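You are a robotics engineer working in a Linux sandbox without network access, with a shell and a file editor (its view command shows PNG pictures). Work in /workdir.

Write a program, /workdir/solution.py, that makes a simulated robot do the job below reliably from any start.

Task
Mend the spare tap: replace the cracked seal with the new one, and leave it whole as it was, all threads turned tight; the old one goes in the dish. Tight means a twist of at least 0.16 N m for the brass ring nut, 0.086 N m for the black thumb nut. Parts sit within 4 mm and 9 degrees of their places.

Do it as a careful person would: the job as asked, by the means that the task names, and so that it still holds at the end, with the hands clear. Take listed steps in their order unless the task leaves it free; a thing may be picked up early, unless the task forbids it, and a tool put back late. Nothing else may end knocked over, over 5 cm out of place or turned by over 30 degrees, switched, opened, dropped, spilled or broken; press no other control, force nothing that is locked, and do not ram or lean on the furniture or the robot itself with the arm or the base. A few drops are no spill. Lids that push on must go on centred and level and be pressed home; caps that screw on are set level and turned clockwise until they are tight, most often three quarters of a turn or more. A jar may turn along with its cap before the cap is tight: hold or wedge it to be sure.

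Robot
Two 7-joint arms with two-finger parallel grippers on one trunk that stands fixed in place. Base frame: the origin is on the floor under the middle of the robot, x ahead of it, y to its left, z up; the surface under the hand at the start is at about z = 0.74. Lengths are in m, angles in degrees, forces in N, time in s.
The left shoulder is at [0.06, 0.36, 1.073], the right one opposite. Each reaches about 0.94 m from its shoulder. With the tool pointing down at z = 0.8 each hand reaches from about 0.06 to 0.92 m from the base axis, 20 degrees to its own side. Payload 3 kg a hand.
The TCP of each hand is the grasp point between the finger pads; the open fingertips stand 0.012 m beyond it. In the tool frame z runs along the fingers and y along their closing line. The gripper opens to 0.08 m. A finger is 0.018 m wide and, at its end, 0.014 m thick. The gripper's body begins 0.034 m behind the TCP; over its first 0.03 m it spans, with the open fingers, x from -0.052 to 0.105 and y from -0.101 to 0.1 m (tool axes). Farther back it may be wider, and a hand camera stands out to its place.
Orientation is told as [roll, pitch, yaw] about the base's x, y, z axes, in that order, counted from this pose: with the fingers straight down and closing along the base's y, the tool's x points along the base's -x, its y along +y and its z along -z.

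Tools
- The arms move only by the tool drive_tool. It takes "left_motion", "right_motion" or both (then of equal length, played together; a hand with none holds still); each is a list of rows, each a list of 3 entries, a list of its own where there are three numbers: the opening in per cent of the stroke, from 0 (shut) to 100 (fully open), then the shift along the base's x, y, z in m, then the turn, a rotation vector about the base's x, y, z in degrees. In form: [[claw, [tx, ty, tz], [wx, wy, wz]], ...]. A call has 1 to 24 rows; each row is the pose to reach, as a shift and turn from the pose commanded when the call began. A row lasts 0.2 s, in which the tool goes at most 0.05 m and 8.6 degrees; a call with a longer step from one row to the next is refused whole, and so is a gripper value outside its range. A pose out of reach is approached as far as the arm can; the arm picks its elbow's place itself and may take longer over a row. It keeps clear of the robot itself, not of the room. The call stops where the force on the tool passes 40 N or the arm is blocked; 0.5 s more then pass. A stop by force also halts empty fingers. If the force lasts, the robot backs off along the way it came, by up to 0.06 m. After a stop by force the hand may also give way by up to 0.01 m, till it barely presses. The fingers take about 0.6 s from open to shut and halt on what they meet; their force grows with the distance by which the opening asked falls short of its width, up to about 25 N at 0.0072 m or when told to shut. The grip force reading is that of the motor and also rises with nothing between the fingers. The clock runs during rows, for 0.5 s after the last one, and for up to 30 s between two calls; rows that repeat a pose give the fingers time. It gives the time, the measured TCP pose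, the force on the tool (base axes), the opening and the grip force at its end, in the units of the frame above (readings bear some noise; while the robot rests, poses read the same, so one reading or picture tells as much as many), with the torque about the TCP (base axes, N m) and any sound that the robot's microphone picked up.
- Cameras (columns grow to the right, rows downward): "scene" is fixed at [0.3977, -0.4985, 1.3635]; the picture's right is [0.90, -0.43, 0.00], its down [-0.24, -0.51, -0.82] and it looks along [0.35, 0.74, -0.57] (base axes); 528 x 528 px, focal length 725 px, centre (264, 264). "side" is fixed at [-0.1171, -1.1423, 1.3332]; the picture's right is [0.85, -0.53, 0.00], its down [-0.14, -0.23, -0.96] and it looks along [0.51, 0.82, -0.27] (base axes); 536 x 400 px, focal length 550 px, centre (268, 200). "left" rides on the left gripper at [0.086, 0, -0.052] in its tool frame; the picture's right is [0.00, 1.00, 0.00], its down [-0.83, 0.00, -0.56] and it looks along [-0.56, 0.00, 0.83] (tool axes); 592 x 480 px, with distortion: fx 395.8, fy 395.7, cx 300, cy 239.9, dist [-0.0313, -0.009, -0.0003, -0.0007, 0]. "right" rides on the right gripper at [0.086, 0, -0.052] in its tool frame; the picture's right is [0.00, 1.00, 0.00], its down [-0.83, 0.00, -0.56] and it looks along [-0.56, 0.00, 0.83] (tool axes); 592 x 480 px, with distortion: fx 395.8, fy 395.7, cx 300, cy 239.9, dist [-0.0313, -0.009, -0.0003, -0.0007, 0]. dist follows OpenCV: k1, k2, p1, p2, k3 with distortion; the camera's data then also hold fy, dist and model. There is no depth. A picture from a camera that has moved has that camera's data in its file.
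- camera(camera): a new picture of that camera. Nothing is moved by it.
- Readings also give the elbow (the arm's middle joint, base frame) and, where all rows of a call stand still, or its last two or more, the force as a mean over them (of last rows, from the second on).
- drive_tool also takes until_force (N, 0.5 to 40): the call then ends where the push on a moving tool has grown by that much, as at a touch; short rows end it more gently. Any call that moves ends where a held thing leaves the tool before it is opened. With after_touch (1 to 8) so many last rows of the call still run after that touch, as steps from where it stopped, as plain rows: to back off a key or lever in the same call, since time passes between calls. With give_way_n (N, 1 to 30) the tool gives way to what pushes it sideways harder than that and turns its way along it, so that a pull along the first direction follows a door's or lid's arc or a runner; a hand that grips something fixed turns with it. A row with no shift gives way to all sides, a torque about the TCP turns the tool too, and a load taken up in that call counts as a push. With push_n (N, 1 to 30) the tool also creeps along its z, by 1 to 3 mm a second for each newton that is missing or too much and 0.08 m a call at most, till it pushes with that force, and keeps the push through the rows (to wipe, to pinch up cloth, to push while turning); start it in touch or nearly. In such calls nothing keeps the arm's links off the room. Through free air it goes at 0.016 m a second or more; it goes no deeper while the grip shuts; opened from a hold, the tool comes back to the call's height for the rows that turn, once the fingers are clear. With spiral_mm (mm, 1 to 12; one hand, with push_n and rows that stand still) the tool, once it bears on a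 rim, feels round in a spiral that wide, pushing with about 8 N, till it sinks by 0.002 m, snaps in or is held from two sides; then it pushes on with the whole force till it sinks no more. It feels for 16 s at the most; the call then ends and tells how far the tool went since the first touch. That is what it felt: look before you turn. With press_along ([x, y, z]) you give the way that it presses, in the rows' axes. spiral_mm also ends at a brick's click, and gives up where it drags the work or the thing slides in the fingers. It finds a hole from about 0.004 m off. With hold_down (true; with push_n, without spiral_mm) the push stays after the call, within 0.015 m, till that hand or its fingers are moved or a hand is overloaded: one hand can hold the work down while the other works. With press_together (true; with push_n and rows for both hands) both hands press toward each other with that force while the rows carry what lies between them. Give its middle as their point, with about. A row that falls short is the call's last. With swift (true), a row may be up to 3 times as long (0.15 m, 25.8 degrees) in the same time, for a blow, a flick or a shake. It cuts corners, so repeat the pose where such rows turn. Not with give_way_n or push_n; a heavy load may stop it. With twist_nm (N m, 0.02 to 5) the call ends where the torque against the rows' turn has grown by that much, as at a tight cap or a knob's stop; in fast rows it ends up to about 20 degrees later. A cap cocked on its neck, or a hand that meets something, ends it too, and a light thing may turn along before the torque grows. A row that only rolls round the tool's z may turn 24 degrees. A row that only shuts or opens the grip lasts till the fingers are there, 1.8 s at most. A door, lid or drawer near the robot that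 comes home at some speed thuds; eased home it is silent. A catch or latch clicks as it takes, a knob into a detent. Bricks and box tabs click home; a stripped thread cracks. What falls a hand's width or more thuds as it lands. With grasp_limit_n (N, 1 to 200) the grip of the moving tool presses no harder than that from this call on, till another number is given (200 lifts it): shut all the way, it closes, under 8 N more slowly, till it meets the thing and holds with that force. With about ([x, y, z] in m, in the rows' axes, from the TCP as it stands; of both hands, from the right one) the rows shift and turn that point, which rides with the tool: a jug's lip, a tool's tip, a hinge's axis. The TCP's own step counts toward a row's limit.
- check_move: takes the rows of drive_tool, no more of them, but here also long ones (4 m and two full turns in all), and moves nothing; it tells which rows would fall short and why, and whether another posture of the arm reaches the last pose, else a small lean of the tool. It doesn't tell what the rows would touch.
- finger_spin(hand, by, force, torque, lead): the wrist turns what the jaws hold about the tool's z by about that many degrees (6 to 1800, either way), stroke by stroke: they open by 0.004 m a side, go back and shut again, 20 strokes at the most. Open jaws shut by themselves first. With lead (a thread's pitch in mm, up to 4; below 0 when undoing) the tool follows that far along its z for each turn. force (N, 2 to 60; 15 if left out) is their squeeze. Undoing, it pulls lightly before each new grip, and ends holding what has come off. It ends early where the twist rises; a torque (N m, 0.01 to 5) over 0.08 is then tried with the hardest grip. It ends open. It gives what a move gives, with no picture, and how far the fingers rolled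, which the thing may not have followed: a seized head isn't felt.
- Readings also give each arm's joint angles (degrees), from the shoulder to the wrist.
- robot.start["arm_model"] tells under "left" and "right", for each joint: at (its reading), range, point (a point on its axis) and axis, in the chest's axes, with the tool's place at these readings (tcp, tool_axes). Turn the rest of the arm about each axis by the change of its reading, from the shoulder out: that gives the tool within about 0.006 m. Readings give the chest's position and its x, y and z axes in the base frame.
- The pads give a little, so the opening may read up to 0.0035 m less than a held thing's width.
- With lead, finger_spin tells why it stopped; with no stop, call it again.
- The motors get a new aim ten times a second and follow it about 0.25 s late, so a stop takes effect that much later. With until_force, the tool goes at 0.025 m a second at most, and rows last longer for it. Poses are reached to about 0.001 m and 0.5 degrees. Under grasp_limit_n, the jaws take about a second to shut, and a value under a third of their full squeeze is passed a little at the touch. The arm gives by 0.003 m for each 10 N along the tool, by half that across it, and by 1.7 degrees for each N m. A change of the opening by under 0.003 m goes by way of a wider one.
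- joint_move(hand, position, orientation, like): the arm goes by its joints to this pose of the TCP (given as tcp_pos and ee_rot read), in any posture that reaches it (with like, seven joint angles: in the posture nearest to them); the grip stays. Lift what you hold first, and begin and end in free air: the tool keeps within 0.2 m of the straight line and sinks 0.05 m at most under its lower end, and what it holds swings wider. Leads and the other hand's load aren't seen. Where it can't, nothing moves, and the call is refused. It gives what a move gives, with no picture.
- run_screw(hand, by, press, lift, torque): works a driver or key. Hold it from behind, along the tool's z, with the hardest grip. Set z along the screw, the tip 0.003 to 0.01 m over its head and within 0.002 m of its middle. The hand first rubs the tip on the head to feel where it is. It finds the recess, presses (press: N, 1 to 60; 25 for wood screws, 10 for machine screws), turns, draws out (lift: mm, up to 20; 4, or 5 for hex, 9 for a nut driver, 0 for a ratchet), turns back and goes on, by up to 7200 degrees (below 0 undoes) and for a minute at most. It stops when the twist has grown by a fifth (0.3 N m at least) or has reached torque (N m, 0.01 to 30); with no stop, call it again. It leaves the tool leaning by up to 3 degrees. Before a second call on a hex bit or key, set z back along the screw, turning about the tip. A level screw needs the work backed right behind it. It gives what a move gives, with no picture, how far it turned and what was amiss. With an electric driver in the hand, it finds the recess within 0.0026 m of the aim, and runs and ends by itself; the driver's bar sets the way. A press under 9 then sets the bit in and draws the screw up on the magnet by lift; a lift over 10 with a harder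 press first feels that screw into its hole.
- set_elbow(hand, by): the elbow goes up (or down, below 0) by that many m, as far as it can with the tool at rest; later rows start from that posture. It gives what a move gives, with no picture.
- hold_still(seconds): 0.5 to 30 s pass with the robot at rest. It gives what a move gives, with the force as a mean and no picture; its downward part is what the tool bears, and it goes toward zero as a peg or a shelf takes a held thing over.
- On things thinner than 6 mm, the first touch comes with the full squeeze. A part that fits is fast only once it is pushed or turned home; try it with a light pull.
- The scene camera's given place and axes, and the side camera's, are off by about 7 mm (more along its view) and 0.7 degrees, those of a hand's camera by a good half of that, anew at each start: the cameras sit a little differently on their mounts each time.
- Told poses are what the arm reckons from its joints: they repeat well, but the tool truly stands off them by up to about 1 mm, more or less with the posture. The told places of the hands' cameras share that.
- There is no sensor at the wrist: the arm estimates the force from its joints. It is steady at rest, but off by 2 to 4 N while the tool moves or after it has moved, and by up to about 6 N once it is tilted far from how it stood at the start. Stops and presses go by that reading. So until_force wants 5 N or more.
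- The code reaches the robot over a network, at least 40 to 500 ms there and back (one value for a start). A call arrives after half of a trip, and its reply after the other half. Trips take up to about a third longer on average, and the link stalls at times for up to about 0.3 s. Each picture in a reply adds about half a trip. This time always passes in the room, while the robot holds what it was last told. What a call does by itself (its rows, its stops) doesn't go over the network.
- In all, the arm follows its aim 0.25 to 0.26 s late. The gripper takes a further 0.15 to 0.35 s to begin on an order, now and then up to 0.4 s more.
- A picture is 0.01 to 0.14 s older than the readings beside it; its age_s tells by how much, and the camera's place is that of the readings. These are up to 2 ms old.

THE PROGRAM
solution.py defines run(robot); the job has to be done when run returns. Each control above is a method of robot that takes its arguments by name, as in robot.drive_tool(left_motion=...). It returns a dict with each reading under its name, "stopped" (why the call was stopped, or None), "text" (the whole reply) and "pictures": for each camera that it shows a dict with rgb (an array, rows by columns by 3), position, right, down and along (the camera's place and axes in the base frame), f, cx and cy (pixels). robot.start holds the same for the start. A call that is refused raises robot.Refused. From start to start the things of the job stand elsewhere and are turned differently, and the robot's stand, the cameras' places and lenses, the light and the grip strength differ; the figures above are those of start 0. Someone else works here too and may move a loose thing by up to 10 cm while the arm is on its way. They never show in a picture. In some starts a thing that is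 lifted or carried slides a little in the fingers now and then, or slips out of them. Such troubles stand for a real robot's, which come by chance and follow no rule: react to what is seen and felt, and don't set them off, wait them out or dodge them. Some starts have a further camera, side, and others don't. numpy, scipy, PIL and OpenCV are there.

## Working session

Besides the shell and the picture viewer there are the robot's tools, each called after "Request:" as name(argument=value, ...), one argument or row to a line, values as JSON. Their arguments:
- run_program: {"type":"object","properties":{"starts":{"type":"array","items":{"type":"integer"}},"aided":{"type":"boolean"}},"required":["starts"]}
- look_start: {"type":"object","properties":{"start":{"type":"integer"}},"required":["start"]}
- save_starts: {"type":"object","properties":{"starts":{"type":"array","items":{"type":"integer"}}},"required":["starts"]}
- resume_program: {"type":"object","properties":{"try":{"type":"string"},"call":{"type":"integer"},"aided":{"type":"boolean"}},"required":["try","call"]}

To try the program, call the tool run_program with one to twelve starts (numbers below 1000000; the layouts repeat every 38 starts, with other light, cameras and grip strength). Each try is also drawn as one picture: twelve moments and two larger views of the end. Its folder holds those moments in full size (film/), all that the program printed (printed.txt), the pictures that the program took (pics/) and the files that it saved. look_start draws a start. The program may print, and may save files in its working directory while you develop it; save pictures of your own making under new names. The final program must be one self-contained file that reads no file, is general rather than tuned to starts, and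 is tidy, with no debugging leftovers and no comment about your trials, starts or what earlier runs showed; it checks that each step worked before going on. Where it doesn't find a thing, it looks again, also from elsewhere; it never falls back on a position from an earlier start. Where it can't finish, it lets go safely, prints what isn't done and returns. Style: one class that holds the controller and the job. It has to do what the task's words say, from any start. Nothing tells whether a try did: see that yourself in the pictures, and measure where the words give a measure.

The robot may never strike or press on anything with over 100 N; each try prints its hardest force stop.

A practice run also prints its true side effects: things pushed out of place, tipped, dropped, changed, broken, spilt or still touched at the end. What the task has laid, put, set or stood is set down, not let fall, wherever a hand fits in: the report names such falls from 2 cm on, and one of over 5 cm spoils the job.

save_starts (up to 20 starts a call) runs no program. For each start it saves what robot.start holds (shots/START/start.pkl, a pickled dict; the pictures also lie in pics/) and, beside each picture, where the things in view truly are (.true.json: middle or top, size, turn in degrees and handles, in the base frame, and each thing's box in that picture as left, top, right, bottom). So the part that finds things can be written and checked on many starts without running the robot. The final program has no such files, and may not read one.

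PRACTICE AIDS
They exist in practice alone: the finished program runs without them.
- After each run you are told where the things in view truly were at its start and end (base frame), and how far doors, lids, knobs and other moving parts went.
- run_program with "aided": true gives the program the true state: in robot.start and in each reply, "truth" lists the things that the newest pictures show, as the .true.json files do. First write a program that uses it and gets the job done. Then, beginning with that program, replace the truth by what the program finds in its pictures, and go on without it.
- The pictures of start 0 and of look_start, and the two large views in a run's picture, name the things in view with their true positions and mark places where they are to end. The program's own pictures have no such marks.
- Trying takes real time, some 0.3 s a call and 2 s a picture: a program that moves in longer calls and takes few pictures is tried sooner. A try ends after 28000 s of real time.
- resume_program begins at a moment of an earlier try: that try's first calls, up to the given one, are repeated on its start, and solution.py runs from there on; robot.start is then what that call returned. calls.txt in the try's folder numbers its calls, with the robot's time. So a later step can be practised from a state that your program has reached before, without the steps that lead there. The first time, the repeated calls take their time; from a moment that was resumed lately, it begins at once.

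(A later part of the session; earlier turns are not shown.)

```bash
cd /workdir && sed -n 260,640p src/c_job.py
```

```text
    def lookouts(self):
        return [pose(self.tap[:3, 3] + place, yaw) for place, yaw in LOOKOUTS]

    def search(self, name):
        """Look for a thing on the post and all over the bench, beginning near where it last was."""
        for record in (self.lying, self.mounted):
            if name in record:
                self.lost[name] = record.pop(name)
        last = self.lost.setdefault(name, self.tap)
        over_post = last[2, 3] > self.tap[2, 3] + 0.02 and np.linalg.norm((last - self.tap)[:2, 3]) < 0.06
        if over_post and self.find_on_post(name, last, 0.4):
            return
        doubtful = []
        for lookout in sorted(self.lookouts(), key=lambda p: gap(p @ pose((0.11, 0, -0.25)), last)[0]):
            self.travel(lookout)
            view = self.look()
            found = self.spot(view, name, table_spot(view, self.tap[2, 3]), 0.24)
            if found and found[0][1] > THINGS[name].score + 0.06 and self.inspect(name, found.pop(0)[0]):
                return
            doubtful += found[:2]
        if over_post and self.find_on_post(name, last, 0.22):
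            return
        doubtful.sort(key=lambda result: -result[1])
        if not any(self.inspect(name, guess) for guess, _ in doubtful[:6]):
            raise RuntimeError(f"the {name} is nowhere to be seen")

    def view_post(self):
        """A picture of the post from the side of an upright hand."""
        self.travel(pose(self.tap[:3, 3] + (CLEAR + 0.025) * UP))
        return self.look()

    def find_on_post(self, name, last, least):
        """Whether a lost part shows on the post, home or at any other height, with at least this score."""
        view, home = self.view_post(), pose(self.home[name][:3, 3], yaw_of(last))
        seated = self.match(view, name, home, (0.7, 0.7, 2, 2, 2, 5))
        other = best([self.match(view, name, raised(home, rise), (1.5, 1.5, 2, 4, 4, 8))
                      for rise in np.arange(0, self.tap[2, 3] + STUD_TOP + 4 * MM - home[2, 3], 6 * MM)])
        where, score = other if other[1] > seated[1] + 0.08 else seated
        if score > least and self.resembles(view, name, where):
            self.mounted[name] = where
            del self.lost[name]
        return name in self.mounted

    def inspect(self, name, guess):
        """Take a close look at a place; tells whether the thing lies there."""
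        middle = placed(guess, THINGS[name].model[:, :3]).mean(0)
        above = pose([*middle[:2], self.tap[2, 3] + CLEAR + 0.015], bearing(middle))
        lookout = next(filter(self.reachable, [above @ pose((-back, 0, 0)) for back in np.arange(0.02, 0.12, 0.02)]), None)
        if lookout is None:
            return False
        self.travel(lookout)
        return self.note(name, self.confirm(self.look(), name, guess))

    def note(self, name, where):
        """Record where a thing was seen to lie, if it was."""
        if where is not None:
            self.lying[name] = where
            self.lost.pop(name, None)
        return where is not None

    def locate(self, name):
        """Make sure of where a loose thing lies now."""
        if name not in self.lying or not self.inspect(name, self.lying[name]):
            self.search(name)
        return self.lying[name]

    def measure_grasp(self, view):
        """Find out how the part sits in the fingers, as it may have slid."""
        where, score = self.refine(view, self.held, self.held_pose(), (1.2, 1.2, 0.7, 0.6, 0.6, 1.5))
        if score > 0.2:
            self.grasp = np.linalg.inv(where) @ self.hand()
        return score > 0.2

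    def see_mounted(self, view, name):
        """The pose of a part that ought to be on the post."""
        where, score = self.match(view, name, self.mounted[name], (0.7, 0.7, 2, 2, 2, 5))
        if score < 0.2:
            self.lost[name] = self.mounted.pop(name)
            raise RuntimeError(f"the {name} does not show on the tap")
        return where

    # ------------------------------------------------------------ survey

    def plate_in(self, view, centre, radius, yaws):
        """The pose of the tap's base plate as one view shows it, or None."""
        found = [fit([view], PLATE, guess, (2, 2, 5, 0, 0, 2))
                 for rise in (-0.01, 0, 0.01) for guess in scan(view, PLATE, centre + rise * UP, radius, yaws, 3)]
        found = [result for result in found if result[1] > 0.3 and self.has_hue(view, "plate", result[0])]
        return best(found)[0] if found else None

    def find_plate(self):
        for x, y in ((0.58, 0.2), (0.52, 0.0), (0.55, 0.4), (0.4, 0.2), (0.68, 0.2)):
            self.move(pose((x, y, TABLE_HEIGHT + 0.31)))
            view = self.look()
            self.grey = np.median(view.colour[100:240, 150:450, 1:], (0, 1))
            where = self.plate_in(view, table_spot(view, TABLE_HEIGHT), 0.25, np.arange(-90, 90, 3))
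            if where is not None:
                self.tap = pose([*where[:2, 3], TABLE_HEIGHT], yaw_of(where))
                return
        raise RuntimeError("the tap is nowhere to be seen")

    def adjust(self, views, change):
        """Correct the camera's seat on the hand and the tap's place."""
        self.mount, self.tap = nudged(self.mount, change[:6]), nudged(self.tap, change[6:])
        for view in views:
            view.camera = view.told @ self.mount

    def reconcile(self, views):
        """Bring roughly into agreement where each of the views shows the plate."""
        points = PLATE[::20, :3]
        spread = np.r_[np.array([5, 5, 8]) * MM, np.radians([0.5] * 3), 0.02, 0.02, 0.1 * MM, np.radians([0.2, 0.2, 2])]
        seen = [(view, self.plate_in(view, self.tap[:3, 3], 0.05, yaw_of(self.tap) + np.array([-2, 0, 2])))
                for view in views]
        seen = [(view, project(view, placed(where, points))) for view, where in seen if where is not None]

        def misfit(x):
            mount, tap = nudged(self.mount, (x * spread)[:6]), nudged(self.tap, (x * spread)[6:])
            errors = [project(view, placed(tap, points), view.told @ mount) - pixels for view, pixels in seen]
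            return np.r_[np.ravel(errors) / 2, x / 2]

        self.adjust(views, least_squares(misfit, np.zeros(12), loss="soft_l1").x * spread)

    def calibrate(self, views, model, doubt):
        """Fit the tap's place and the camera's seat on the hand to the views together."""
        spread = np.r_[np.full(3, 3 * MM * doubt), np.radians([0.5 * doubt] * 3),
                       4 * MM * doubt, 4 * MM * doubt, 0.1 * MM, np.radians([0.2, 0.2, 1])]

        def state(x):
            return nudged(self.tap, x[6:]), [view.told @ nudged(self.mount, x[:6]) for view in views]

        found, score = align(views, model, state, spread)
        self.adjust(views, found)
        return score

    def survey(self):
        """Find the tap, learn how its parts stand, and map the bench."""
        self.find_plate()
        wide = []
        for lookout in self.lookouts():
            self.move(lookout)
            wide.append(self.look())
        whole = np.vstack([PLATE, THUMB + np.r_[0, 0, THINGS["thumb nut"].seat * MM, np.zeros(10)]])
        self.reconcile(wide)
        self.calibrate(wide, whole, 0.7)
        close = []
        for yaw in (-180, -90, 0, 60):
            self.move(pose(self.tap[:3, 3] + (THUMB_TOP + 0.03) * UP, yaw))
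            close.append(self.look())
        self.calibrate(wide + close, whole, 0.5)
        self.touch_tap()
        if self.calibrate(wide[:2] + wide[-2:] + close, whole, 0.4) < 0.35:
            raise RuntimeError("the pictures of the tap do not agree")
        self.tap = pose([*placed(self.tap, [0, 0, 0.11])[:2], self.tap[2, 3]], yaw_of(self.tap))
        for name in STACK + ["old seal", "new seal"]:
            self.home[name] = pose(self.tap[:3, 3] + THINGS[name].seat * MM * UP)
        for name in ("handle", "spout"):
            self.home[name] = self.pointing(wide[:2] + wide[-2:], name, self.home[name])
        self.mounted = {name: self.home[name] for name in STACK + ["old seal"]}
        for name in ("dish", "new seal"):
            found = [result for view in wide[:3] for result in self.spot(view, name, table_spot(view, self.tap[2, 3]), 0.24)]
            if found and best(found)[1] > THINGS[name].score:
                self.lying[name], _ = best(found)
            else:
                self.search(name)
        self.map_bench(wide)

    def touch_tap(self):
        """Take the tap's height from a touch on the thumb nut."""
        top = pose(placed(self.tap, [0, 0, THUMB_TOP + FINGERTIP]), yaw_of(self.aim))
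        self.set_opening(0)
        self.move(raised(top, 8 * MM))
        if not self.feel(raised(top, -10 * MM), 2 * MM):
            raise RuntimeError("the top of the tap is not where it was seen")
        error = self.hand()[2, 3] - top[2, 3]
        self.tap = raised(self.tap, error)
        self.move(raised(top, 0.02))
        self.set_opening(STROKE)

    def front_edge(self, views, masks):
        """How far the table reaches from the tap toward the robot: to the first line along which little is bare."""
        depths = np.arange(0.12, 0.32, 0.002)
        lines = placed(self.tap, np.stack(np.meshgrid(np.arange(-0.3, 0.3, 0.01), -depths, [0]), -1)[:, :, 0, [1, 0, 2]])
        bare = sum(sample(mask, project(view, lines)).sum(1) for view, mask in zip(views, masks))
        seen = sum(sample(view.clear, project(view, lines)).sum(1) for view in views)
        return min(depths[bare <= 0.35 * seen], default=depths[-1])

    def map_bench(self, views):
        """Note where the table is bare, and take everything else on it as an obstacle."""
        cell = 0.01
        steps = [np.arange(-0.32, 0.12, cell), np.arange(-0.36, 0.46, cell), np.arange(0, 0.17, 2 * cell)]
        grid = np.stack(np.meshgrid(*steps, indexing="ij"), -1) + self.tap[:3, 3]
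        free = np.zeros(grid.shape[:3], bool)
        masks = [bare_table(view, self.grey) for view in views]
        for view, mask in zip(views, masks):
            free |= sample(mask, project(view, grid).reshape(len(grid), -1, 2)).reshape(free.shape) > 0.99
        ground = grid[:, :, 0]
        known = [placed(where, THINGS[name].model[:, :3]) for name, where in {**self.lying, "plate": self.tap}.items()]
        bare = free[:, :, 0].astype(np.uint8)
        for points in known:
            outline = cv2.convexHull(points[:, :2].astype(np.float32))
            bare |= np.array([[cv2.pointPolygonTest(outline, tuple(p[:2]), True) > -0.012 for p in row] for row in ground])
        depth = self.front_edge(views, masks)
        self.brink = self.tap[0, 3] - depth
        bare[placed(np.linalg.inv(self.tap), ground)[..., 0] < -depth] = 0
        bare = largest_patch(cv2.morphologyEx(bare, cv2.MORPH_CLOSE, np.ones((3, 3))))
        table = cv2.fillConvexPoly(np.zeros_like(bare), cv2.convexHull(cv2.findNonZero(bare)), 1)
        table = cv2.erode(table, np.ones((7, 7)))
        crowded = (bare == 0) & ((table > 0) | (ground[..., 0] > self.tap[0, 3]))
        self.clutter = grid[crowded[:, :, None] & ~free]
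        margin = cv2.distanceTransform(np.pad(bare, 1), cv2.DIST_L2, 5)[1:-1, 1:-1] * cell
        self.ground = cKDTree(ground[margin > 0.035, :2])
        self.bench = ground[(margin > 0.045) & (ground[..., 1] < self.tap[1, 3] + 0.33)]

    # ------------------------------------------------------------ planning

    def obstacles(self, *ignored, fitted=()):
        """The relief of the bench, on which some parts may be taken as fitted already."""
        things = {**self.lying, **self.mounted, "plate": self.tap}
        things = [*things.items(), *[(name, self.home[name]) for name in fitted]]
        points = [placed(where, THINGS[name].model[:, :3]) for name, where in things if name not in ignored]
        post = [circle(radius, height) for radius, height in ((28, 30), (19, 98), (13, 108), (6, 122), (3, 134))]
        return relief(np.vstack([*points, placed(self.tap, np.vstack(post) * MM), self.clutter]))

    def reachable(self, hand, stance=LEAN_YAW):
        """Whether the arm gets there, with its wrist still over the surveyed part of the bench."""
        shoulder = placed(np.linalg.inv(hand), SHOULDER)
        wrist, camera = placed(hand, [WRIST_HEIGHT * UP, CAMERA_EDGE]) - self.tap[:3, 3]
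        if wrist[1] > LEEWAY or wrist[0] > max(0.03, hand[0, 3] - self.tap[0, 3] + 0.01) or camera[2] < 5 * MM:
            return False
        if np.hypot(np.hypot(*shoulder[:2]) - WRIST_OFFSET, shoulder[2] - WRIST_HEIGHT) > REACH:
            return False
        if tilt_of(hand) > 35:
            return abs(yaw_of(hand) - stance) < 8
        return -195 < yaw_of(hand) - bearing(hand[:3, 3]) < 85

    @staticmethod
    def stances(name, where):
        """The poses that describe a thing at this place equally well."""
        turn = THINGS[name].turn
        return [where @ pose(yaw=yaw - yaw_of(where) * (not turn)) for yaw in range(0, 360, turn or 15)]

    def choose_grasp(self, name, holds):
        """The best way to take a part off the table, as its stance and a grip; None if the hand fits nowhere."""
        on_plate = self.lying[name][2, 3] > self.tap[2, 3] + PLATE_TOP - 2 * MM
        obstacles = self.obstacles(name, "plate" if on_plate else None)
        options = []
        for rank, hold in enumerate(holds):
            body = hand_points(hold.open)
            for stance in self.stances(name, self.lying[name]):
                hand = stance @ hold.hand
                points = placed(hand, body)
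                spare = room(obstacles, points)
                if spare and points[:, 2].min() > self.tap[2, 3] and self.reachable(hand):
                    effort = 0.02 * abs(yaw_of(hand)) + 0.1 * tilt_of(hand) + 0.4 * rank
                    options.append(((stance, hold), spare / MM - effort))
        return best(options)[0] if options else None

    def choose_place(self, name, grasp, hold, *next_holds):
        """A roomy pose near the tap for a part that is held like this, from which it can be taken again."""
        turn = STACK.index(name) + 1 if name in STACK else len(STACK)
        obstacles = self.obstacles(name, fitted=STACK[turn:])
        shared = STACK[:turn] + ["seal"] * (name not in STACK)
        flip = np.array([1, 1, -1])
        booked = [space for key, space in self.reserved.items() if key not in shared]
        booked = relief(np.vstack([self.tap[:3, 3], *booked]) * flip)
        outline = THINGS[name].model[::3, :3]
        usual = yaw_of(self.work_stance(name, self.home[name], grasp, 0) @ grasp)
        yaws = sorted(range(0, 360, 20), key=lambda yaw: abs(yaw_of(pose(yaw=yaw) @ grasp) - usual))[:11]
        if tilt_of(grasp) > 35:
            yaws = [LEAN_YAW - yaw_of(grasp)]
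        far_end = outline[np.argmax(outline[:, 0])] * [0.95, 0, 0]
        options = []
        for rank, yaw in enumerate(yaws):
            part = placed(pose(yaw=yaw), outline)
            hands = [(pose(yaw=yaw) @ grasp, hold.open, LEAN_YAW)]
            hands += [(pose(yaw=yaw if THINGS[name].turn else later.stance) @ later.hand, later.open, later.stance)
                      for later in next_holds]
            places = self.bench[self.ground.query((self.bench + placed(pose(yaw=yaw), far_end))[:, :2])[0] < 0.008]
            spare = np.minimum(room(obstacles, part + places[:, None]), room(booked, (part + places[:, None]) * flip))
            for hand, opening, _ in hands:
                places, spare = places[spare > CELL], spare[spare > CELL]
                spare = np.minimum(spare, room(obstacles, placed(hand, hand_points(opening)) + places[:, None]))
            worth = (spare + np.minimum(spare, 12 * MM) - 0.02 * np.linalg.norm(places - self.tap[:3, 3], axis=1)
                     - 0.15 * np.maximum(0, self.brink + 0.1 - places[:, 0]) - 0.2 * MM * rank)
            options += [(worth[k], places[k], yaw, hands) for k in np.flatnonzero(spare > CELL)]
        for _, place, yaw, hands in sorted(options, key=lambda option: -option[0]):
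            if all(self.reachable(pose(place) @ hand, stance) for hand, _, stance in hands):
                return pose(place, yaw)
        raise RuntimeError(f"there is no free place for the {name}")

    def reserve_places(self):
        """Keep room for the hand at the dish and the new seal, and for the two steps that need the most."""
        space = np.vstack([circle(radius, 5 if radius < 45 else 55, count=90) for radius in range(30, 101, 10)]) * MM
        self.reserved["hand"] = np.vstack([self.lying[name][:3, 3] + space for name in ("dish", "new seal")])
        hold = SEAL_GRIPS[0]
        place = self.choose_place("old seal", hold.hand, hold, RIM_GRIP)[:3, 3]
        hands = [placed(pose(place, used.stance) @ used.hand, hand_points(used.open)) for used in (hold, RIM_GRIP)]
        self.reserved["seal"] = np.vstack([*hands, place + SEAL[:, :3]])
        hold = THINGS["spout"].grips[0]
        self.reserved["spout"] = placed(self.choose_place("spout", hold.hand, hold), SPOUT[:, :3] * [1, 1, 0])

    # ------------------------------------------------------------ work on the table

    def pick(self, name, holds):
        """Take a part off the table with the best of these grips; False if there is no room for any."""
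        hidden = False
        for _ in range(ATTEMPTS):
            choice = self.choose_grasp(name, holds)
            if choice is None:
                return False
            stance, hold = choice
            self.claw = 100 * max(hold.open, 0.05) / STROKE
            self.travel(raised(stance @ hold.hand, HOVER))
            if not self.note(name, self.confirm(self.look(), name, stance)) and not hidden:
                hidden = gap(self.locate(name), stance)[0] < 3
                continue
            where = min(self.stances(name, self.lying[name]), key=lambda p: gap(p, stance)[1])
            if gap(where, stance)[0] > 8 or gap(where, stance)[1] > 6:
                continue
            self.claw = 100 * hold.open / STROKE
            self.move(raised(where @ hold.hand, 0.02))
            if self.feel(where @ hold.hand) and self.hand()[2, 3] > (where @ hold.hand)[2, 3] + 2 * MM:
                self.move(raised(self.aim, HOVER))
                continue
            self.close_on(name, hold, where)
            self.move(raised(self.aim, self.carrying_height()))
            return True
        raise RuntimeError(f"the {name} could not be picked up")

    def set_down(self, where):
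        """Lower the held part to this pose and let go; False if something is in the way."""
        name = self.held
        self.travel(raised(where @ self.grasp, self.carrying_height()))
        self.measure_grasp(self.look())
        hand = where @ self.grasp
        tips = placed(hand, np.vstack(fingers(self.hold.open)))[:, 2].min() - where[2, 3]
        hand = raised(hand, max(-1.5 * MM, 1.2 * MM - tips))
        self.move(raised(hand, 0.025))
        self.feel(hand)
        if self.hand()[2, 3] < hand[2, 3] + 6 * MM:
            self.let_go()
            self.lying[name] = where
        self.move(raised(self.aim, HOVER))
        return not self.held

    def park(self, *next_holds):
        """Put the held part down on a free place, and see where it lies."""
        name = self.held
        where = self.choose_place(name, self.grasp, self.hold, *next_holds)
        if not self.set_down(where):
            self.clutter = np.vstack([self.clutter, placed(where, THINGS[name].model[::7, :3])])
            raise RuntimeError(f"something is in the way of the {name}")
        if name in STACK:
            self.reserved[name] = placed(raised(self.aim, -HOVER), hand_points(self.hold.open))
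        if not self.note(name, self.confirm(self.look(), name, where)):
            self.locate(name)

    def take(self, name):
        """Get a part into the hand in any way, wherever it is."""
        if name in self.lost:
            self.search(name)
        if name in self.mounted:
            self.take_from_post(name)
        elif not self.pick(name, THINGS[name].grips):
            self.lost[name] = self.lying.pop(name)
            raise RuntimeError(f"there is no room to take hold of the {name}")

    def fetch(self, name, hold):
        """Get a part into the hand with this grip, shifting it first if it lies badly for that."""
        for _ in range(ATTEMPTS):
            if self.held == name and self.hold is hold:
                return
            if self.held:
                self.park(hold)
            if name in self.lost:
                self.search(name)
            if name in self.mounted or not self.pick(name, [hold]):
                self.take(name)
        raise RuntimeError(f"the {name} cannot be got into the right grip")
```

```bash
cd /workdir && sed -n 640,998p src/c_job.py
```

```text
    def shows_bore(self, view):
        """Whether the held thumb nut has its dark hole on top."""
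        middle, round_it = (sample(view.colour, project(view, placed(self.held_pose(), circle(radius, 14) * MM)))[:, 0]
                            for radius in (1.2, 6.5))
        return np.median(round_it) - np.median(middle) > 0.35

    def turn_over(self):
        """Lay down the upturned thumb nut and tip it twice, each time far enough for it to fall on."""
        name, (back, forward) = self.held, TIP_GRIPS
        self.park(back, forward)
        where = pose(self.lying[name][:3, 3], TIP_YAW)
        self.claw = 100 * back.open / STROKE
        self.travel(raised(where @ back.hand, HOVER))
        self.move(raised(where @ back.hand, 0.02))
        self.feel(where @ back.hand)
        for pivot in (where, where @ pose((-14 * MM, 0, 0))):
            self.move(pivot @ back.hand)
            self.shut()
            self.move(raised(pivot @ back.hand, 0.01), raised(pivot @ forward.hand, 0.01), pivot @ forward.hand)
            self.set_opening(back.open)
        self.move(raised(self.aim, 0.03), raised(where, HOVER))
        self.locate(name)

    # ------------------------------------------------------------ work on the tap

    def work_stance(self, name, where, grasp, yaw):
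        """The stance of a part on the tap that brings the hand nearest to this yaw."""
        yaw = LEAN_YAW if tilt_of(grasp) > 35 else yaw
        if THINGS[name].turn == 0:
            return pose(where[:3, 3], yaw - yaw_of(grasp))
        return min(self.stances(name, where), key=lambda p: abs(yaw_of(p @ grasp) - yaw))

    def above_post(self, where):
        return raised(where, self.tap[2, 3] + CLEAR - where[2, 3])

    def post_offset(self, view):
        """How far off the post shows from this posture of the arm."""
        where, score = fit([view], POST, self.tap, (1, 1, 0, 0, 0, 0))
        return np.r_[(where - self.tap)[:3, 3], 0, 0, 0] * (score > 0.35)

    def spin(self, name, by, **options):
        """Turn a nut with the fingers; gives the reason why the turning ended, if any."""
        lead = THINGS[name].pitch * np.sign(by)
        self.reading = self.robot.finger_spin(hand="left", by=by, lead=float(lead), **options)
        self.aim = self.hand()
        self.claw = min(100.0, 100 * self.width() / STROKE)
        reason = self.reading["stopped"] or ""
        if "nothing" in reason or np.linalg.norm((self.aim - self.tap)[:2, 3]) > 8 * MM:
            self.lost[name] = self.mounted.pop(name)
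            raise RuntimeError(f"the fingers lost the {name}")
        self.mounted[name] = self.aim @ np.linalg.inv(THINGS[name].grips[0].hand)
        return reason

    def take_from_post(self, name):
        """Take hold of the topmost part, undo it if it is a nut, and lift it clear."""
        hold, yaw = THINGS[name].grips[0], -60 * (name in NUTS)
        where = self.work_stance(name, self.mounted[name], hold.hand, yaw)
        self.claw = 100 * max(hold.open, 0.05) / STROKE
        self.travel(self.above_post(where) @ hold.hand)
        view = self.look()
        seen = self.see_mounted(view, name)
        self.first_seen.setdefault(name, seen)
        seated = gap(seen, self.home[name])[0] < 3.5
        where = self.work_stance(name, pose((self.home[name] if seated else seen)[:3, 3], yaw_of(seen)), hold.hand, yaw)
        if seated and tilt_of(hold.hand) > 35:
            where = nudged(where, self.post_offset(view))
        self.claw = 100 * hold.open / STROKE
        self.move(self.above_post(where) @ hold.hand, raised(where @ hold.hand, 0.02))
        self.feel(where @ hold.hand)
        if self.hand()[2, 3] > (where @ hold.hand)[2, 3] + 2.5 * MM:
            raise RuntimeError(f"the fingers do not get down round the {name}")
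        if name in NUTS:
            self.undo(name)
            where = self.mounted[name]
        self.close_on(name, hold, where)
        clear = raised(self.aim, self.tap[2, 3] + CLEAR - where[2, 3])
        for _ in range(3):
            if not self.drive(course(self.aim, clear, 5 * MM), until_force=14):
                return
            self.wiggle(self.held_pose(), 5 * MM, 0.7 * MM, 0)
        self.mounted[name] = self.let_go()
        raise RuntimeError(f"the {name} does not come off")

    def undo(self, name):
        """Turn a nut off its thread, at whose very end it may jam until it is pulled."""
        for _ in range(ATTEMPTS):
            reason = self.spin(name, -1200, torque=0.7)
            if "come off" in reason:
                return
            if reason:
                self.shut()
                if not self.resists_pull():
                    return
                self.set_opening(THINGS[name].grips[0].open)
        raise RuntimeError(f"the {name} does not come undone")

    def resists_pull(self):
        """Whether what the fingers hold stays down under a light pull."""
        level = self.hand()[2, 3]
        self.drive(course(self.aim, raised(self.aim, level + 4 * MM - self.aim[2, 3]), 2 * MM))
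        resists = self.hand()[2, 3] - level < 2.6 * MM
        if resists:
            self.drive(course(self.aim, raised(self.aim, level - self.aim[2, 3]), 2 * MM))
        return resists

    def wiggle(self, start, rise, sway, twist):
        """Move the held part up or down while rocking it sideways in ever new directions."""
        count = 47
        poses = [nudged(start, np.r_[sway * (1, 0, -1, 0)[k % 4] * heading(20.5 * k) + rise * (k + 1) / count * UP,
                                     0, 0, np.radians(twist) * np.sin(k * np.pi / 6)]) for k in range(count)]
        self.drive([p @ self.grasp for p in poses + [raised(start, rise)]])

    def lower_onto_post(self, name, sway):
        """Bring the held part down the post; tells whether it got all the way."""
        spec = THINGS[name]
        home = self.home[name]
        if name == "ring nut":
            home = pose(home[:3, 3], 60 - yaw_of(self.grasp))
        home = self.work_stance(name, home, self.grasp, 60 * (name in NUTS))
        self.travel(self.above_post(home) @ self.grasp)
        view = self.look()
        if not self.measure_grasp(view) or tilt_of(self.grasp @ np.linalg.inv(self.hold.hand)) > 12:
            self.park(self.hold)
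            return False
        if name == "thumb nut" and self.shows_bore(view):
            print("  the thumb nut is upside down")
            self.turn_over()
            return False
        if tilt_of(self.grasp) > 35:
            home = nudged(home, self.post_offset(view))

        def at(height):
            return raised(home, (height - spec.seat) * MM)

        def height():
            return (self.held_pose()[2, 3] - self.tap[2, 3]) / MM

        top, bottom = spec.mouth
        self.move(at(STUD_TOP / MM + 8) @ self.grasp)
        self.feel(at(top) @ self.grasp)
        if height() > top + 2:
            return False
        self.wiggle(at(top), (bottom - top) * MM, sway, 4 * (name == "handle"))
        if height() > max(bottom, spec.rest) + 2:
            return False
        for _ in range(3):
            if height() > spec.rest + 1:
                self.feel(at(spec.rest - 1) @ self.grasp)
            if height() < spec.rest + 2:
                self.measure_grasp(self.look())
                return height() < spec.rest + 2.2 and tilt_of(self.held_pose()) < 5
            self.wiggle(at(height()), -min(5, height() - spec.rest) * MM, 0.6 * sway, 0)
        return False

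    def put_on_post(self, name):
        spec = THINGS[name]
        for sway in (1.3, 1.8, 1.0, 2.4, 1.5):
            self.fetch(name, spec.grips[0])
            if self.lower_onto_post(name, sway * MM) and (name not in NUTS or self.start_thread(name)):
                self.mounted[name] = self.let_go()
                return
            if self.held:
                self.move(raised(self.aim, max(0, self.tap[2, 3] + CLEAR - self.held_pose()[2, 3])))
        raise RuntimeError(f"the {name} does not go onto the post")

    def start_thread(self, name):
        """Give the held nut half a turn under light pressure; tells whether it then resists a light pull."""
        start = self.aim @ np.linalg.inv(self.grasp)
        start[2, 3] = self.held_pose()[2, 3] - 1.2 * MM
        lead = THINGS[name].pitch * MM / 360
        self.drive([nudged(start, [0, 0, -lead * angle, 0, 0, -np.radians(angle)]) @ self.grasp
                    for angle in np.arange(7.5, 181, 7.5)])
        return self.resists_pull()

    def tighten(self, name):
        """Run a nut down with the fingers, and finish it with firm turns of the wrist."""
        spec = THINGS[name]
        hold = spec.grips[0]
        for _ in range(6):
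            if self.grip_nut(name, 60) > 0.5 * MM:
                reason = ""
                while not reason and self.hand()[2, 3] > (self.home[name] @ hold.hand)[2, 3] - 1.5 * MM:
                    reason = self.spin(name, 720, torque=spec.twist, force=15)
                self.set_opening(hold.open)
                if self.grip_nut(name, 60) > 1.0 * MM:
                    continue
            if self.proves_tight(name):
                return
        raise RuntimeError(f"the {name} does not get tight")

    def grip_nut(self, name, yaw):
        """Look at a nut on its thread and bring the open fingers round it; gives its height over its seat."""
        hold = THINGS[name].grips[0]
        self.mounted[name] = pose([*self.tap[:2, 3], self.mounted[name][2, 3]], yaw_of(self.mounted[name]))
        where = self.work_stance(name, pose(self.mounted[name][:3, 3]), hold.hand, 0)
        self.claw = 100 * hold.open / STROKE
        self.move(raised(self.aim, max(0, where[2, 3] + 0.045 - self.aim[2, 3])))
        self.travel(raised(where @ hold.hand, 0.031))
        seen = self.see_mounted(self.look(), name)
        self.mounted[name] = pose([*self.tap[:2, 3], max(seen[2, 3], self.home[name][2, 3])], yaw_of(seen))
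        where = self.work_stance(name, self.mounted[name], hold.hand, yaw)
        self.move(raised(where @ hold.hand, 0.025))
        self.feel(where @ hold.hand)
        return seen[2, 3] - self.first_seen[name][2, 3]

    def wrench(self, name, angle, swing, **options):
        """Shut the fingers on a nut and turn them clockwise; tells whether the twist stopped them."""
        self.shut()
        stopped = self.drive(course(self.aim, self.aim @ pose(yaw=-angle), swing=swing), **options)
        self.set_opening(THINGS[name].grips[0].open)
        return bool(stopped)

    def proves_tight(self, name):
        """Whether a nut stands firm against more than the twist asked for.

        The wrist's torque reading is too coarse for small twists. So the ring nut is turned until the
        reading rises well beyond its error, and the thumb nut until the firmly shut fingers slip on
        it, which shows when it sinks much less than they have turned.
        """
        if name == "ring nut":
            return any(self.wrench(name, 47, 2, twist_nm=PLAIN_TWIST) for _ in range(4))
        start, before = self.aim, self.mounted[name][2, 3]
        for _ in range(3):
            self.move(start)
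            self.wrench(name, 180, 8)
        return self.grip_nut(name, 0) < 0.6 * MM and before - self.mounted[name][2, 3] < 0.8 * MM

    def check_seat(self, name):
        """Back off and see that a part sits as it did at the start."""
        self.move(raised(self.aim, self.tap[2, 3] + CLEAR + 0.025 - self.aim[2, 3]))
        view = self.view_post() if tilt_of(self.aim) > 35 else self.look()
        seen = self.mounted[name] = self.see_mounted(view, name)
        turned = THINGS[name].turn == 360 and abs(wrapped(yaw_of(seen) - yaw_of(self.home[name]))) > 6
        return gap(seen, self.home[name])[0] < 3 and tilt_of(seen) < (10 if name == "handle" else 5) and not turned

    # ------------------------------------------------------------ the job

    def remove(self, name):
        if name in self.lost:
            self.search(name)
        if name in self.mounted:
            self.take_from_post(name)
        if self.held:
            self.park(*[RIM_GRIP] * (name == "old seal"))
        else:
            self.astray.append(name)

    def gather(self):
        """Lay aside the parts that fell on their way, now that the bare post leaves the hand most room."""
        while self.astray:
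            name = self.astray[-1]
            if name in self.lost:
                self.search(name)
            if self.held or self.pick(name, THINGS[name].grips):
                self.park(THINGS[name].grips[0])
            self.astray.pop()

    def place_in_dish(self):
        """The pose for the pinched seal in the dish, with the fingers along its length if there is room."""
        dish, obstacles = self.lying["dish"], self.obstacles("dish")
        options = []
        for yaw in range(0, 360, 10):
            across = abs(np.cos(np.radians(yaw)))
            where = pose(dish[:3, 3] + DISH_FLOOR * UP, yaw_of(dish) + yaw) @ pose((0, -(2 + 8 * across ** 2) * MM, 0))
            spare = room(obstacles, placed(where @ self.grasp, hand_points(RIM_GRIP.open)))
            if spare and self.reachable(where @ self.grasp):
                options.append((where, min(spare, 12 * MM) - 8 * MM * across))
        if not options:
            raise RuntimeError("the hand does not get into the dish")
        return best(options)[0]

    def old_seal_in_dish(self):
        """Look at the dish, and tell whether the old seal lies flat in it."""
        dish = self.locate("dish")
        seal = self.confirm(self.look(), "old seal", dish)
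        return self.note("old seal", seal) and tilt_of(seal) < 7 and np.linalg.norm((seal - dish)[:2, 3]) < 0.025

    def discard_old_seal(self):
        name = "old seal"
        self.fetch(name, RIM_GRIP)
        for _ in range(ATTEMPTS):
            dish = self.lying["dish"] if "dish" in self.lying else self.locate("dish")
            where = self.place_in_dish()
            self.travel(raised(where @ self.grasp, HOVER + 0.02))
            seen = self.confirm(self.look(), "dish", dish)
            if not self.note("dish", seen):
                self.locate("dish")
            elif np.linalg.norm(seen[:2, 3] - dish[:2, 3]) < 6 * MM and abs(wrapped(yaw_of(seen) - yaw_of(dish), 180)) < 6:
                break
        else:
            raise RuntimeError("the dish does not stay where it was seen")
        if not (self.set_down(nudged(where, [*(seen - dish)[:2, 3], 0, 0, 0, 0])) and self.old_seal_in_dish()):
            raise RuntimeError("the old seal did not get into the dish")

    def check_dish(self):
        if self.held or not self.old_seal_in_dish():
            self.discard_old_seal()

    def install(self, name):
        if name not in self.mounted:
            self.put_on_post(name)
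        if name in NUTS:
            self.tighten(name)
        if not self.check_seat(name):
            self.take_from_post(name)
            raise RuntimeError(f"the {name} did not sit right")

    def back_off(self):
        """Raise the hand out of whatever it was doing."""
        self.aim = self.hand()
        if not self.held and self.claw < 100 * self.width() / STROKE + 5:
            self.set_opening(self.width() + 0.012)
        table = TABLE_HEIGHT if self.tap is None else self.tap[2, 3]
        self.drive(course(self.aim, raised(self.aim, max(0, table + TRAVEL - self.aim[2, 3])), 0.01), until_force=20)

    def persist(self, action, *names):
        """Do a step, and take it up again from what is seen if it goes wrong; tells whether it got done."""
        for attempt in range(ATTEMPTS):
            try:
                if attempt:
                    self.back_off()
                action(*names)
                return True
            except (RuntimeError, self.robot.Refused) as trouble:
                print(f"  {trouble}")
        return False

    def withdraw(self):
        self.back_off()
        if self.held:
            self.park()
            self.back_off()
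        self.set_opening(STROKE)
        clear = pose((0.5, 0.3, TABLE_HEIGHT + 0.32))
        self.move(clear) if self.tap is None else self.travel(clear)

    def run(self):
        """Do the steps in turn. A failure at the dish does not end the job, as the last step takes it up again."""
        steps = [("find the tap", self.survey), ("plan where to lay the parts", self.reserve_places)]
        steps += [(f"take off the {name}", self.remove, name) for name in STACK]
        steps += [("clear round the tap", self.gather), ("take off the old seal", self.remove, "old seal"),
                  ("put the old seal in the dish", self.persist, self.discard_old_seal)]
        steps += [(f"fit the {name}", self.install, name) for name in ["new seal"] + STACK[::-1]]
        steps += [("see that the old seal is still in the dish", self.check_dish)]
        self.move_right_hand_aside()
        for index, (label, *step) in enumerate(steps):
            print(label)
            if not self.persist(*step):
                print("Not done: " + "; ".join(later[0] for later in steps[index:]))
                break
        else:
            print("The tap is mended.")
        if not self.persist(self.withdraw):
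            print("Not done: move the hand clear")


def run(robot):
    TapMender(robot).run()
```

```bash
cd /workdir && cat src/b_models.py; cat src/z_dev.py
```

```text
# ---------------------------------------------------------------- the tap, its parts and the hand

PLATE = np.vstack([loft(rectangle(99.4, 129.4, 0.5, spacing=4), rectangle(99.4, 129.4, 15.3, spacing=4))]
                  + [loft(circle(3.9, 17, x, y, 16)) for x in (-38, 38) for y in (-53, 53)])
POST = np.vstack([lathe((18, 96.3), (16, 98.3)), lathe((13.2, 98.5), (13.2, 105.7), (11.2, 107.7)),
                  lathe((8.7, 107.7), (8.7, 112))])
DISH_RIM = rectangle(99.4, 84.4, 20, corner=12, spacing=4)
DISH = loft(DISH_RIM * [0.945, 0.935, 0.075], DISH_RIM, DISH_RIM * [0.945, 0.935, 1.1])
SEAL = lathe((25, 0), (25, 9), (20.8, 9), (19.6, 7.7), (19.6, 1.2))
TUBE = pipe(8.1, (26, 23), (45, 23), (90, 57), (125, 57), (140, 45), (140, 1))
SPOUT = np.vstack([lathe((25, 0), (25, 45.5), (24.5, 46), (20.8, 46), (19.6, 44.8), (19.6, 1.2)), TUBE])
HEXAGON = 26 * heading(np.arange(6) * 60.0)[:, :2]
RING = np.vstack([loft(polygon(HEXAGON, 0), polygon(HEXAGON, 12)), lathe((18, 12), (18, 0))])
DOME = np.vstack([lathe((23.7, 0), (23.7, 7.7)), lathe((13.5, 12.5), (13.5, 1)),
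                  loft(circle(23.7, 7.7), circle(22, 10.3), circle(19, 12.3), rims=False)])
LEVER = np.vstack([loft(rectangle(68, 15.7, 2.3, x=47.7), rectangle(68, 15.7, 7, x=47.7)),
                   loft(rectangle(65.5, 11.6, 9, x=46.7))])
HANDLE = np.vstack([lathe((14.3, 0), (14.3, 11), (13.6, 12)), loft(rectangle(9.7, 9.7, 12, spacing=1.5)), LEVER])
THUMB = lathe((10.5, 0.3), (10.5, 12.5), (9, 14))
UPTURNED_THUMB = np.vstack([lathe((10.5, 1.5), (10.5, 13.8)), loft(circle(3.2, 13.8, count=16))])

# A seal sits too deep on the post for an upright hand, so the hand leans beside the post.
LEAN_YAW = 120.0
# At this yaw the wrist can swing the hand from leaning back to leaning far forward.
TIP_YAW = -130.0


def grip(place, width, yaw=0.0, lean=0.0, spare=16.0, stance=LEAN_YAW - 180):
    """A way to hold a part: the hand's pose in its frame, the widths held and open, and a round part's usual turn."""
    return SimpleNamespace(hand=pose(np.array(place) * MM, yaw, lean), open=(width + spare) * MM,
                           least=(0.9 * width - 2) * MM, most=(1.13 * width + 2) * MM, stance=stance)


def leaning(place, width, yaws=(0,), spare=12.0):
    """Upright and leaning grips at a place of a part, to get it out of a tight spot."""
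    return [grip(np.add(place, (0, 0, 3 * bool(lean))), width, yaw, lean, spare)
            for lean in (0, 18, -18, 30, -30) for yaw in yaws]


def thing(model, turn, arm=None, score=0.33, upturned=None, **details):
    """A thing that looks the same after a turn by so many degrees (0: after any turn).

    Its arm, if it has one, shows which way it points; a fit must reach its score to count.
    Parts of the tap have, in mm above the table: seat, the height of their underside when home;
    mouth, the heights between which they find their way onto the post; rest, how far they slide down.
    grips[0] is the grip for work on the tap, the others serve to shift a part on the table.
    """
    shapes = [model] if upturned is None else [model, upturned]
    return SimpleNamespace(model=model, shapes=shapes, turn=turn, arm=arm, score=score, **details)


RIM_GRIP = grip((0, 21.5, 14), 7.0, spare=9)
SEAL_GRIPS = [grip((5, 0, 16), 48.7, lean=50, stance=LEAN_YAW), *leaning((0, 0, 14), 48.7, spare=16),
              *leaning((0, 21.5, 14), 7.0, (0, 180), 9), *leaning((0, 21.5, 16.5), 7.0, (0, 180), 5)[:2]]
SPOUT_GRIPS = [grip((55, 0, 32), 16.8, spare=22), *leaning((55, 0, 32), 16.8, (0, 180)),
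               *leaning((41, 0, 24), 16.8, (0, 180)), *leaning((21.5, 0, 46), 7.0, (90, -90))]
RING_GRIPS = [grip((0, 0, 14), 44.5, spare=22), *leaning((0, 0, 14), 44.5), *leaning((0, 19, 14), 6.5, (0, 180), 9)]
DOME_GRIPS = [grip((0, 0, 14), 46.2), *leaning((0, 0, 14), 46.2), *leaning((0, 16.8, 14), 13.0, (0, 180), 6)]
HANDLE_GRIPS = [grip((0, 0, 14), 27.2, yaw=180), *leaning((0, 0, 14), 27.2, (0, 180, 30, -30, 150, -150)),
                *leaning((35, 0, 14), 15.0, (0, 180)), *leaning((65, 0, 14), 15.0, (0, 180))]
THUMB_GRIPS = [grip((0, 0, 14.5), 20.0), *leaning((0, 0, 14.5), 20.0),
               grip((5, 0, 17), 20.0, lean=50, spare=10, stance=LEAN_YAW)]
TIP_GRIPS = [grip((0, 0, 17), 20.0, lean=lean, spare=8, stance=TIP_YAW) for lean in (-22, 50)]
THINGS = {
    "plate": thing(PLATE, 180),
    "dish": thing(DISH, 180),
    "old seal": thing(SEAL, 0, seat=31, mouth=(88, 82.5), rest=31, grips=SEAL_GRIPS),
    "new seal": thing(SEAL, 0, seat=31, mouth=(88, 82.5), rest=31, grips=SEAL_GRIPS),
    "spout": thing(SPOUT, 360, TUBE, seat=40, mouth=(88, 82), rest=40, grips=SPOUT_GRIPS),
    "ring nut": thing(RING, 60, seat=86, mouth=(100, 94.5), rest=95, grips=RING_GRIPS, pitch=1.5, twist=0.3),
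    "dome": thing(DOME, 0, score=0.37, seat=98, mouth=(108, 102), rest=98, grips=DOME_GRIPS),
    "handle": thing(HANDLE, 360, LEVER, score=0.3, seat=112, mouth=(124.5, 118), rest=112.5, grips=HANDLE_GRIPS),
    "thumb nut": thing(THUMB, 0, score=0.42, seat=124, mouth=(135, 129.5), rest=130, grips=THUMB_GRIPS,
                       pitch=1.0, twist=0.16, upturned=UPTURNED_THUMB),
}
# The coloured things: the way in which their colour differs from the table's, and points that show it.
HUES = {"plate": ((1, 0), circle(42, 16)), "dish": ((0.8, 0.6), DISH_RIM * [0.9, 0.9, 0.5]),
        "new seal": ((-1, 0), np.vstack([circle(22.8, 9), circle(22.8, 5)]))}
STACK = ["thumb nut", "handle", "dome", "ring nut", "spout"]
NUTS = ("thumb nut", "ring nut")
PLATE_TOP = 15.5 * MM
DISH_FLOOR = 4 * MM
STUD_TOP = 133.5 * MM
THUMB_TOP = 138 * MM
FINGERTIP = 12 * MM


def block(xs, ys, zs):
    """Points on the faces of a box, given by its bounds in mm."""
    axes = [np.linspace(low, high, int((high - low) / 9) + 2) for low, high in (xs, ys, zs)]
    points = np.stack(np.meshgrid(*axes), -1).reshape(-1, 3)
    return points[((points == points.min(0)) | (points == points.max(0))).any(1)] * MM


HAND_BODY = np.vstack([block((-20, 20), (-101, 101), (34, 70)), block((-32, 32), (-101, 101), (70, 110)),
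                       block((20, 52), (-45, 45), (44, 110)), block((-106, -20), (-24, 24), (48, 90)),
                       block((-45, 45), (-45, 45), (110, 250))])
CAMERA_EDGE = np.array([-106, 0, 34]) * MM
FINGER = np.vstack([block((-9, 9), (0, 14), (-12, 6)), block((-10, 10), (4, 26), (6, 20)),
                    block((-12, 12), (10, 38), (20, 34))])


def fingers(opening):
    return [(FINGER + [0, opening / 2, 0]) * [1, side, 1] for side in (1, -1)]


def hand_points(opening):
    return np.vstack([HAND_BODY, *fingers(opening)])


# ---------------------------------------------------------------- room on the bench

CELL = 3 * MM
MAP_CORNER = np.array([0.0, -0.6])
MAP_SIZE = 500


def cells(points):
    indices = np.clip(((points[..., :2] - MAP_CORNER) / CELL).astype(int), 0, MAP_SIZE - 1)
    return indices[..., 0], indices[..., 1]


def relief(points):
    """Height maps of the points, grown by one to seven cells."""
    heights = np.full((MAP_SIZE, MAP_SIZE), -9, np.float32)
    np.maximum.at(heights, cells(points), points[:, 2])
    discs = [cv2.getStructuringElement(cv2.MORPH_ELLIPSE, (2 * k + 1,) * 2) for k in range(1, 8)]
    return np.dstack([cv2.dilate(heights, disc) + (k + 1) * CELL for k, disc in enumerate(discs)])


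def room(maps, points):
    """How far a body of points keeps clear of a relief; takes many bodies at once."""
    return (points[..., 2:].astype(np.float32) > maps[cells(points)]).all(-2).sum(-1) * CELL


import pickle as _pk, sys as _sys, time as _time
_LOG = open('log.txt', 'w')
_VIEWS = [0]
def _l(*a):
    print(*a, file=_LOG); _LOG.flush()
def _f(x, k=1): return '[' + ' '.join(f'{v:.{k}f}' for v in x) + ']'
def _p(W): return _f(W[:3, 3] * 1e3) + f' y{yaw_of(W):.1f} t{tilt_of(W):.1f}'
_KEY = {'new seal': 'new seal', 'old seal': 'cracked seal', 'spout': 'swivel spout', 'ring nut': 'brass ring nut', 'dome': 'chrome dome', 'handle': 'chrome handle', 'thumb nut': 'black thumb nut', 'dish': 'dish'}
def _who(n=2):
    f = _sys._getframe(n); out = []
    while f and len(out) < 3:
        if f.f_code.co_name not in ('drive', '<listcomp>', 'persist', 'run', 'call', '_fit', '<genexpr>'): out.append(f.f_code.co_name)
        f = f.f_back
    return '<'.join(out)
class _Proxy:
    def __init__(s, r):
        s.r = r; s.start = r.start; s.Refused = r.Refused; s.n = 0; s.seen = {}; s.rec = open('rec.pkl', 'wb'); s.dump('start', {}, r.start)
    def dump(s, name, kw, rep):
        rep = dict(rep); P = {}
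        for k, p in (rep.get('pictures') or {}).items():
            if k == 'left' and name == 'camera': P[k] = {**p, 'rgb': cv2.imencode('.png', p['rgb'])[1]}
        rep['pictures'] = P
        _pk.dump((name, kw, rep), s.rec); s.rec.flush()
    def __getattr__(s, name):
        def call(**kw):
            s.n += 1
            try: rep = getattr(s.r, name)(**kw)
            except Exception as e:
                _l(f'#{s.n} {name} REFUSED {e}'); raise
            s.dump(name, kw, rep)
            o = {k: (len(v) if 'motion' in k else v) for k, v in kw.items() if k not in ('hand', 'camera')}
            o = ' '.join(f'{k[:5]}={v}' for k, v in o.items())
            if name == 'camera': _VIEWS[0] = s.n; _l(f"#{s.n} LOOK {_who()}")
            else:
                ex = [l for l in rep['text'].split('\n') if l.startswith(('heard', 'fingers rolled'))]
                _l(f"#{s.n} {rep['time']:.0f}s {_who()} {o} p{_f(np.array(rep['left_tcp_pos'])*1e3)} r{_f(rep['left_ee_rot'])} F{_f(rep['left_contact_force'],0)} Tz{rep['left_wrist_torque'][2]:.2f} w{rep['left_grip_width']*1e3:.1f} {ex or ''} {('STOP ' + rep['stopped'][:90]) if rep['stopped'] else ''}")
            T = rep.get('truth') or []
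            for t in (T['things'] if isinstance(T, dict) else T):
                if 'centre' in t:
                    v = (tuple(t['centre']), t.get('yaw'), t.get('tilt'))
                    if s.seen.get(t['name'], v if t['name'] not in _KEY.values() else None) != v: _l(f"      T {t['name']} {_f(np.array(t['centre'])*1e3,0)} y{t.get('yaw')} t{t.get('tilt')} foot {t.get('foot_top_z', [0])[0]}")
                    s.seen[t['name']] = v
            return rep
        return call
_fit0 = fit
_NAMES = {id(v): k for k, v in globals().items() if isinstance(v, np.ndarray)}
def _fit(views, model, guess, spread, search=True):
    W, q = _fit0(views, model, guess, spread, search)
    w = _who()
    if not w.startswith(('survey', 'find_plate')) and (q > 0.22 or not w.startswith('spot')): _l(f"      fit {w.split('<')[0]} {_NAMES.get(id(model))} {_p(W)} q{q:.2f} d{_f((W - guess)[:3, 3]*1e3)}")
    return W, q
fit = _fit
def print(*a, file=None, _print=print):
    if file is None: _print('==', *a, file=_LOG); _LOG.flush()
    _print(*a, file=file)
def run(robot):
    m = TapMender(_Proxy(robot)); t = _time.time(); c = _time.process_time()
    try: m.run()
    finally:
        _l('tap', m.tap is not None and _p(m.tap), 'mount', _f(m.mount[:3, 3] * 1e3), {k: _p(v) for k, v in m.home.items() if k in ('handle', 'spout')})
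        print(f"real {_time.time()-t:.0f}s cpu {_time.process_time()-c:.0f}s sim {m.reading['time']:.0f}s calls {m.robot.n}")
```

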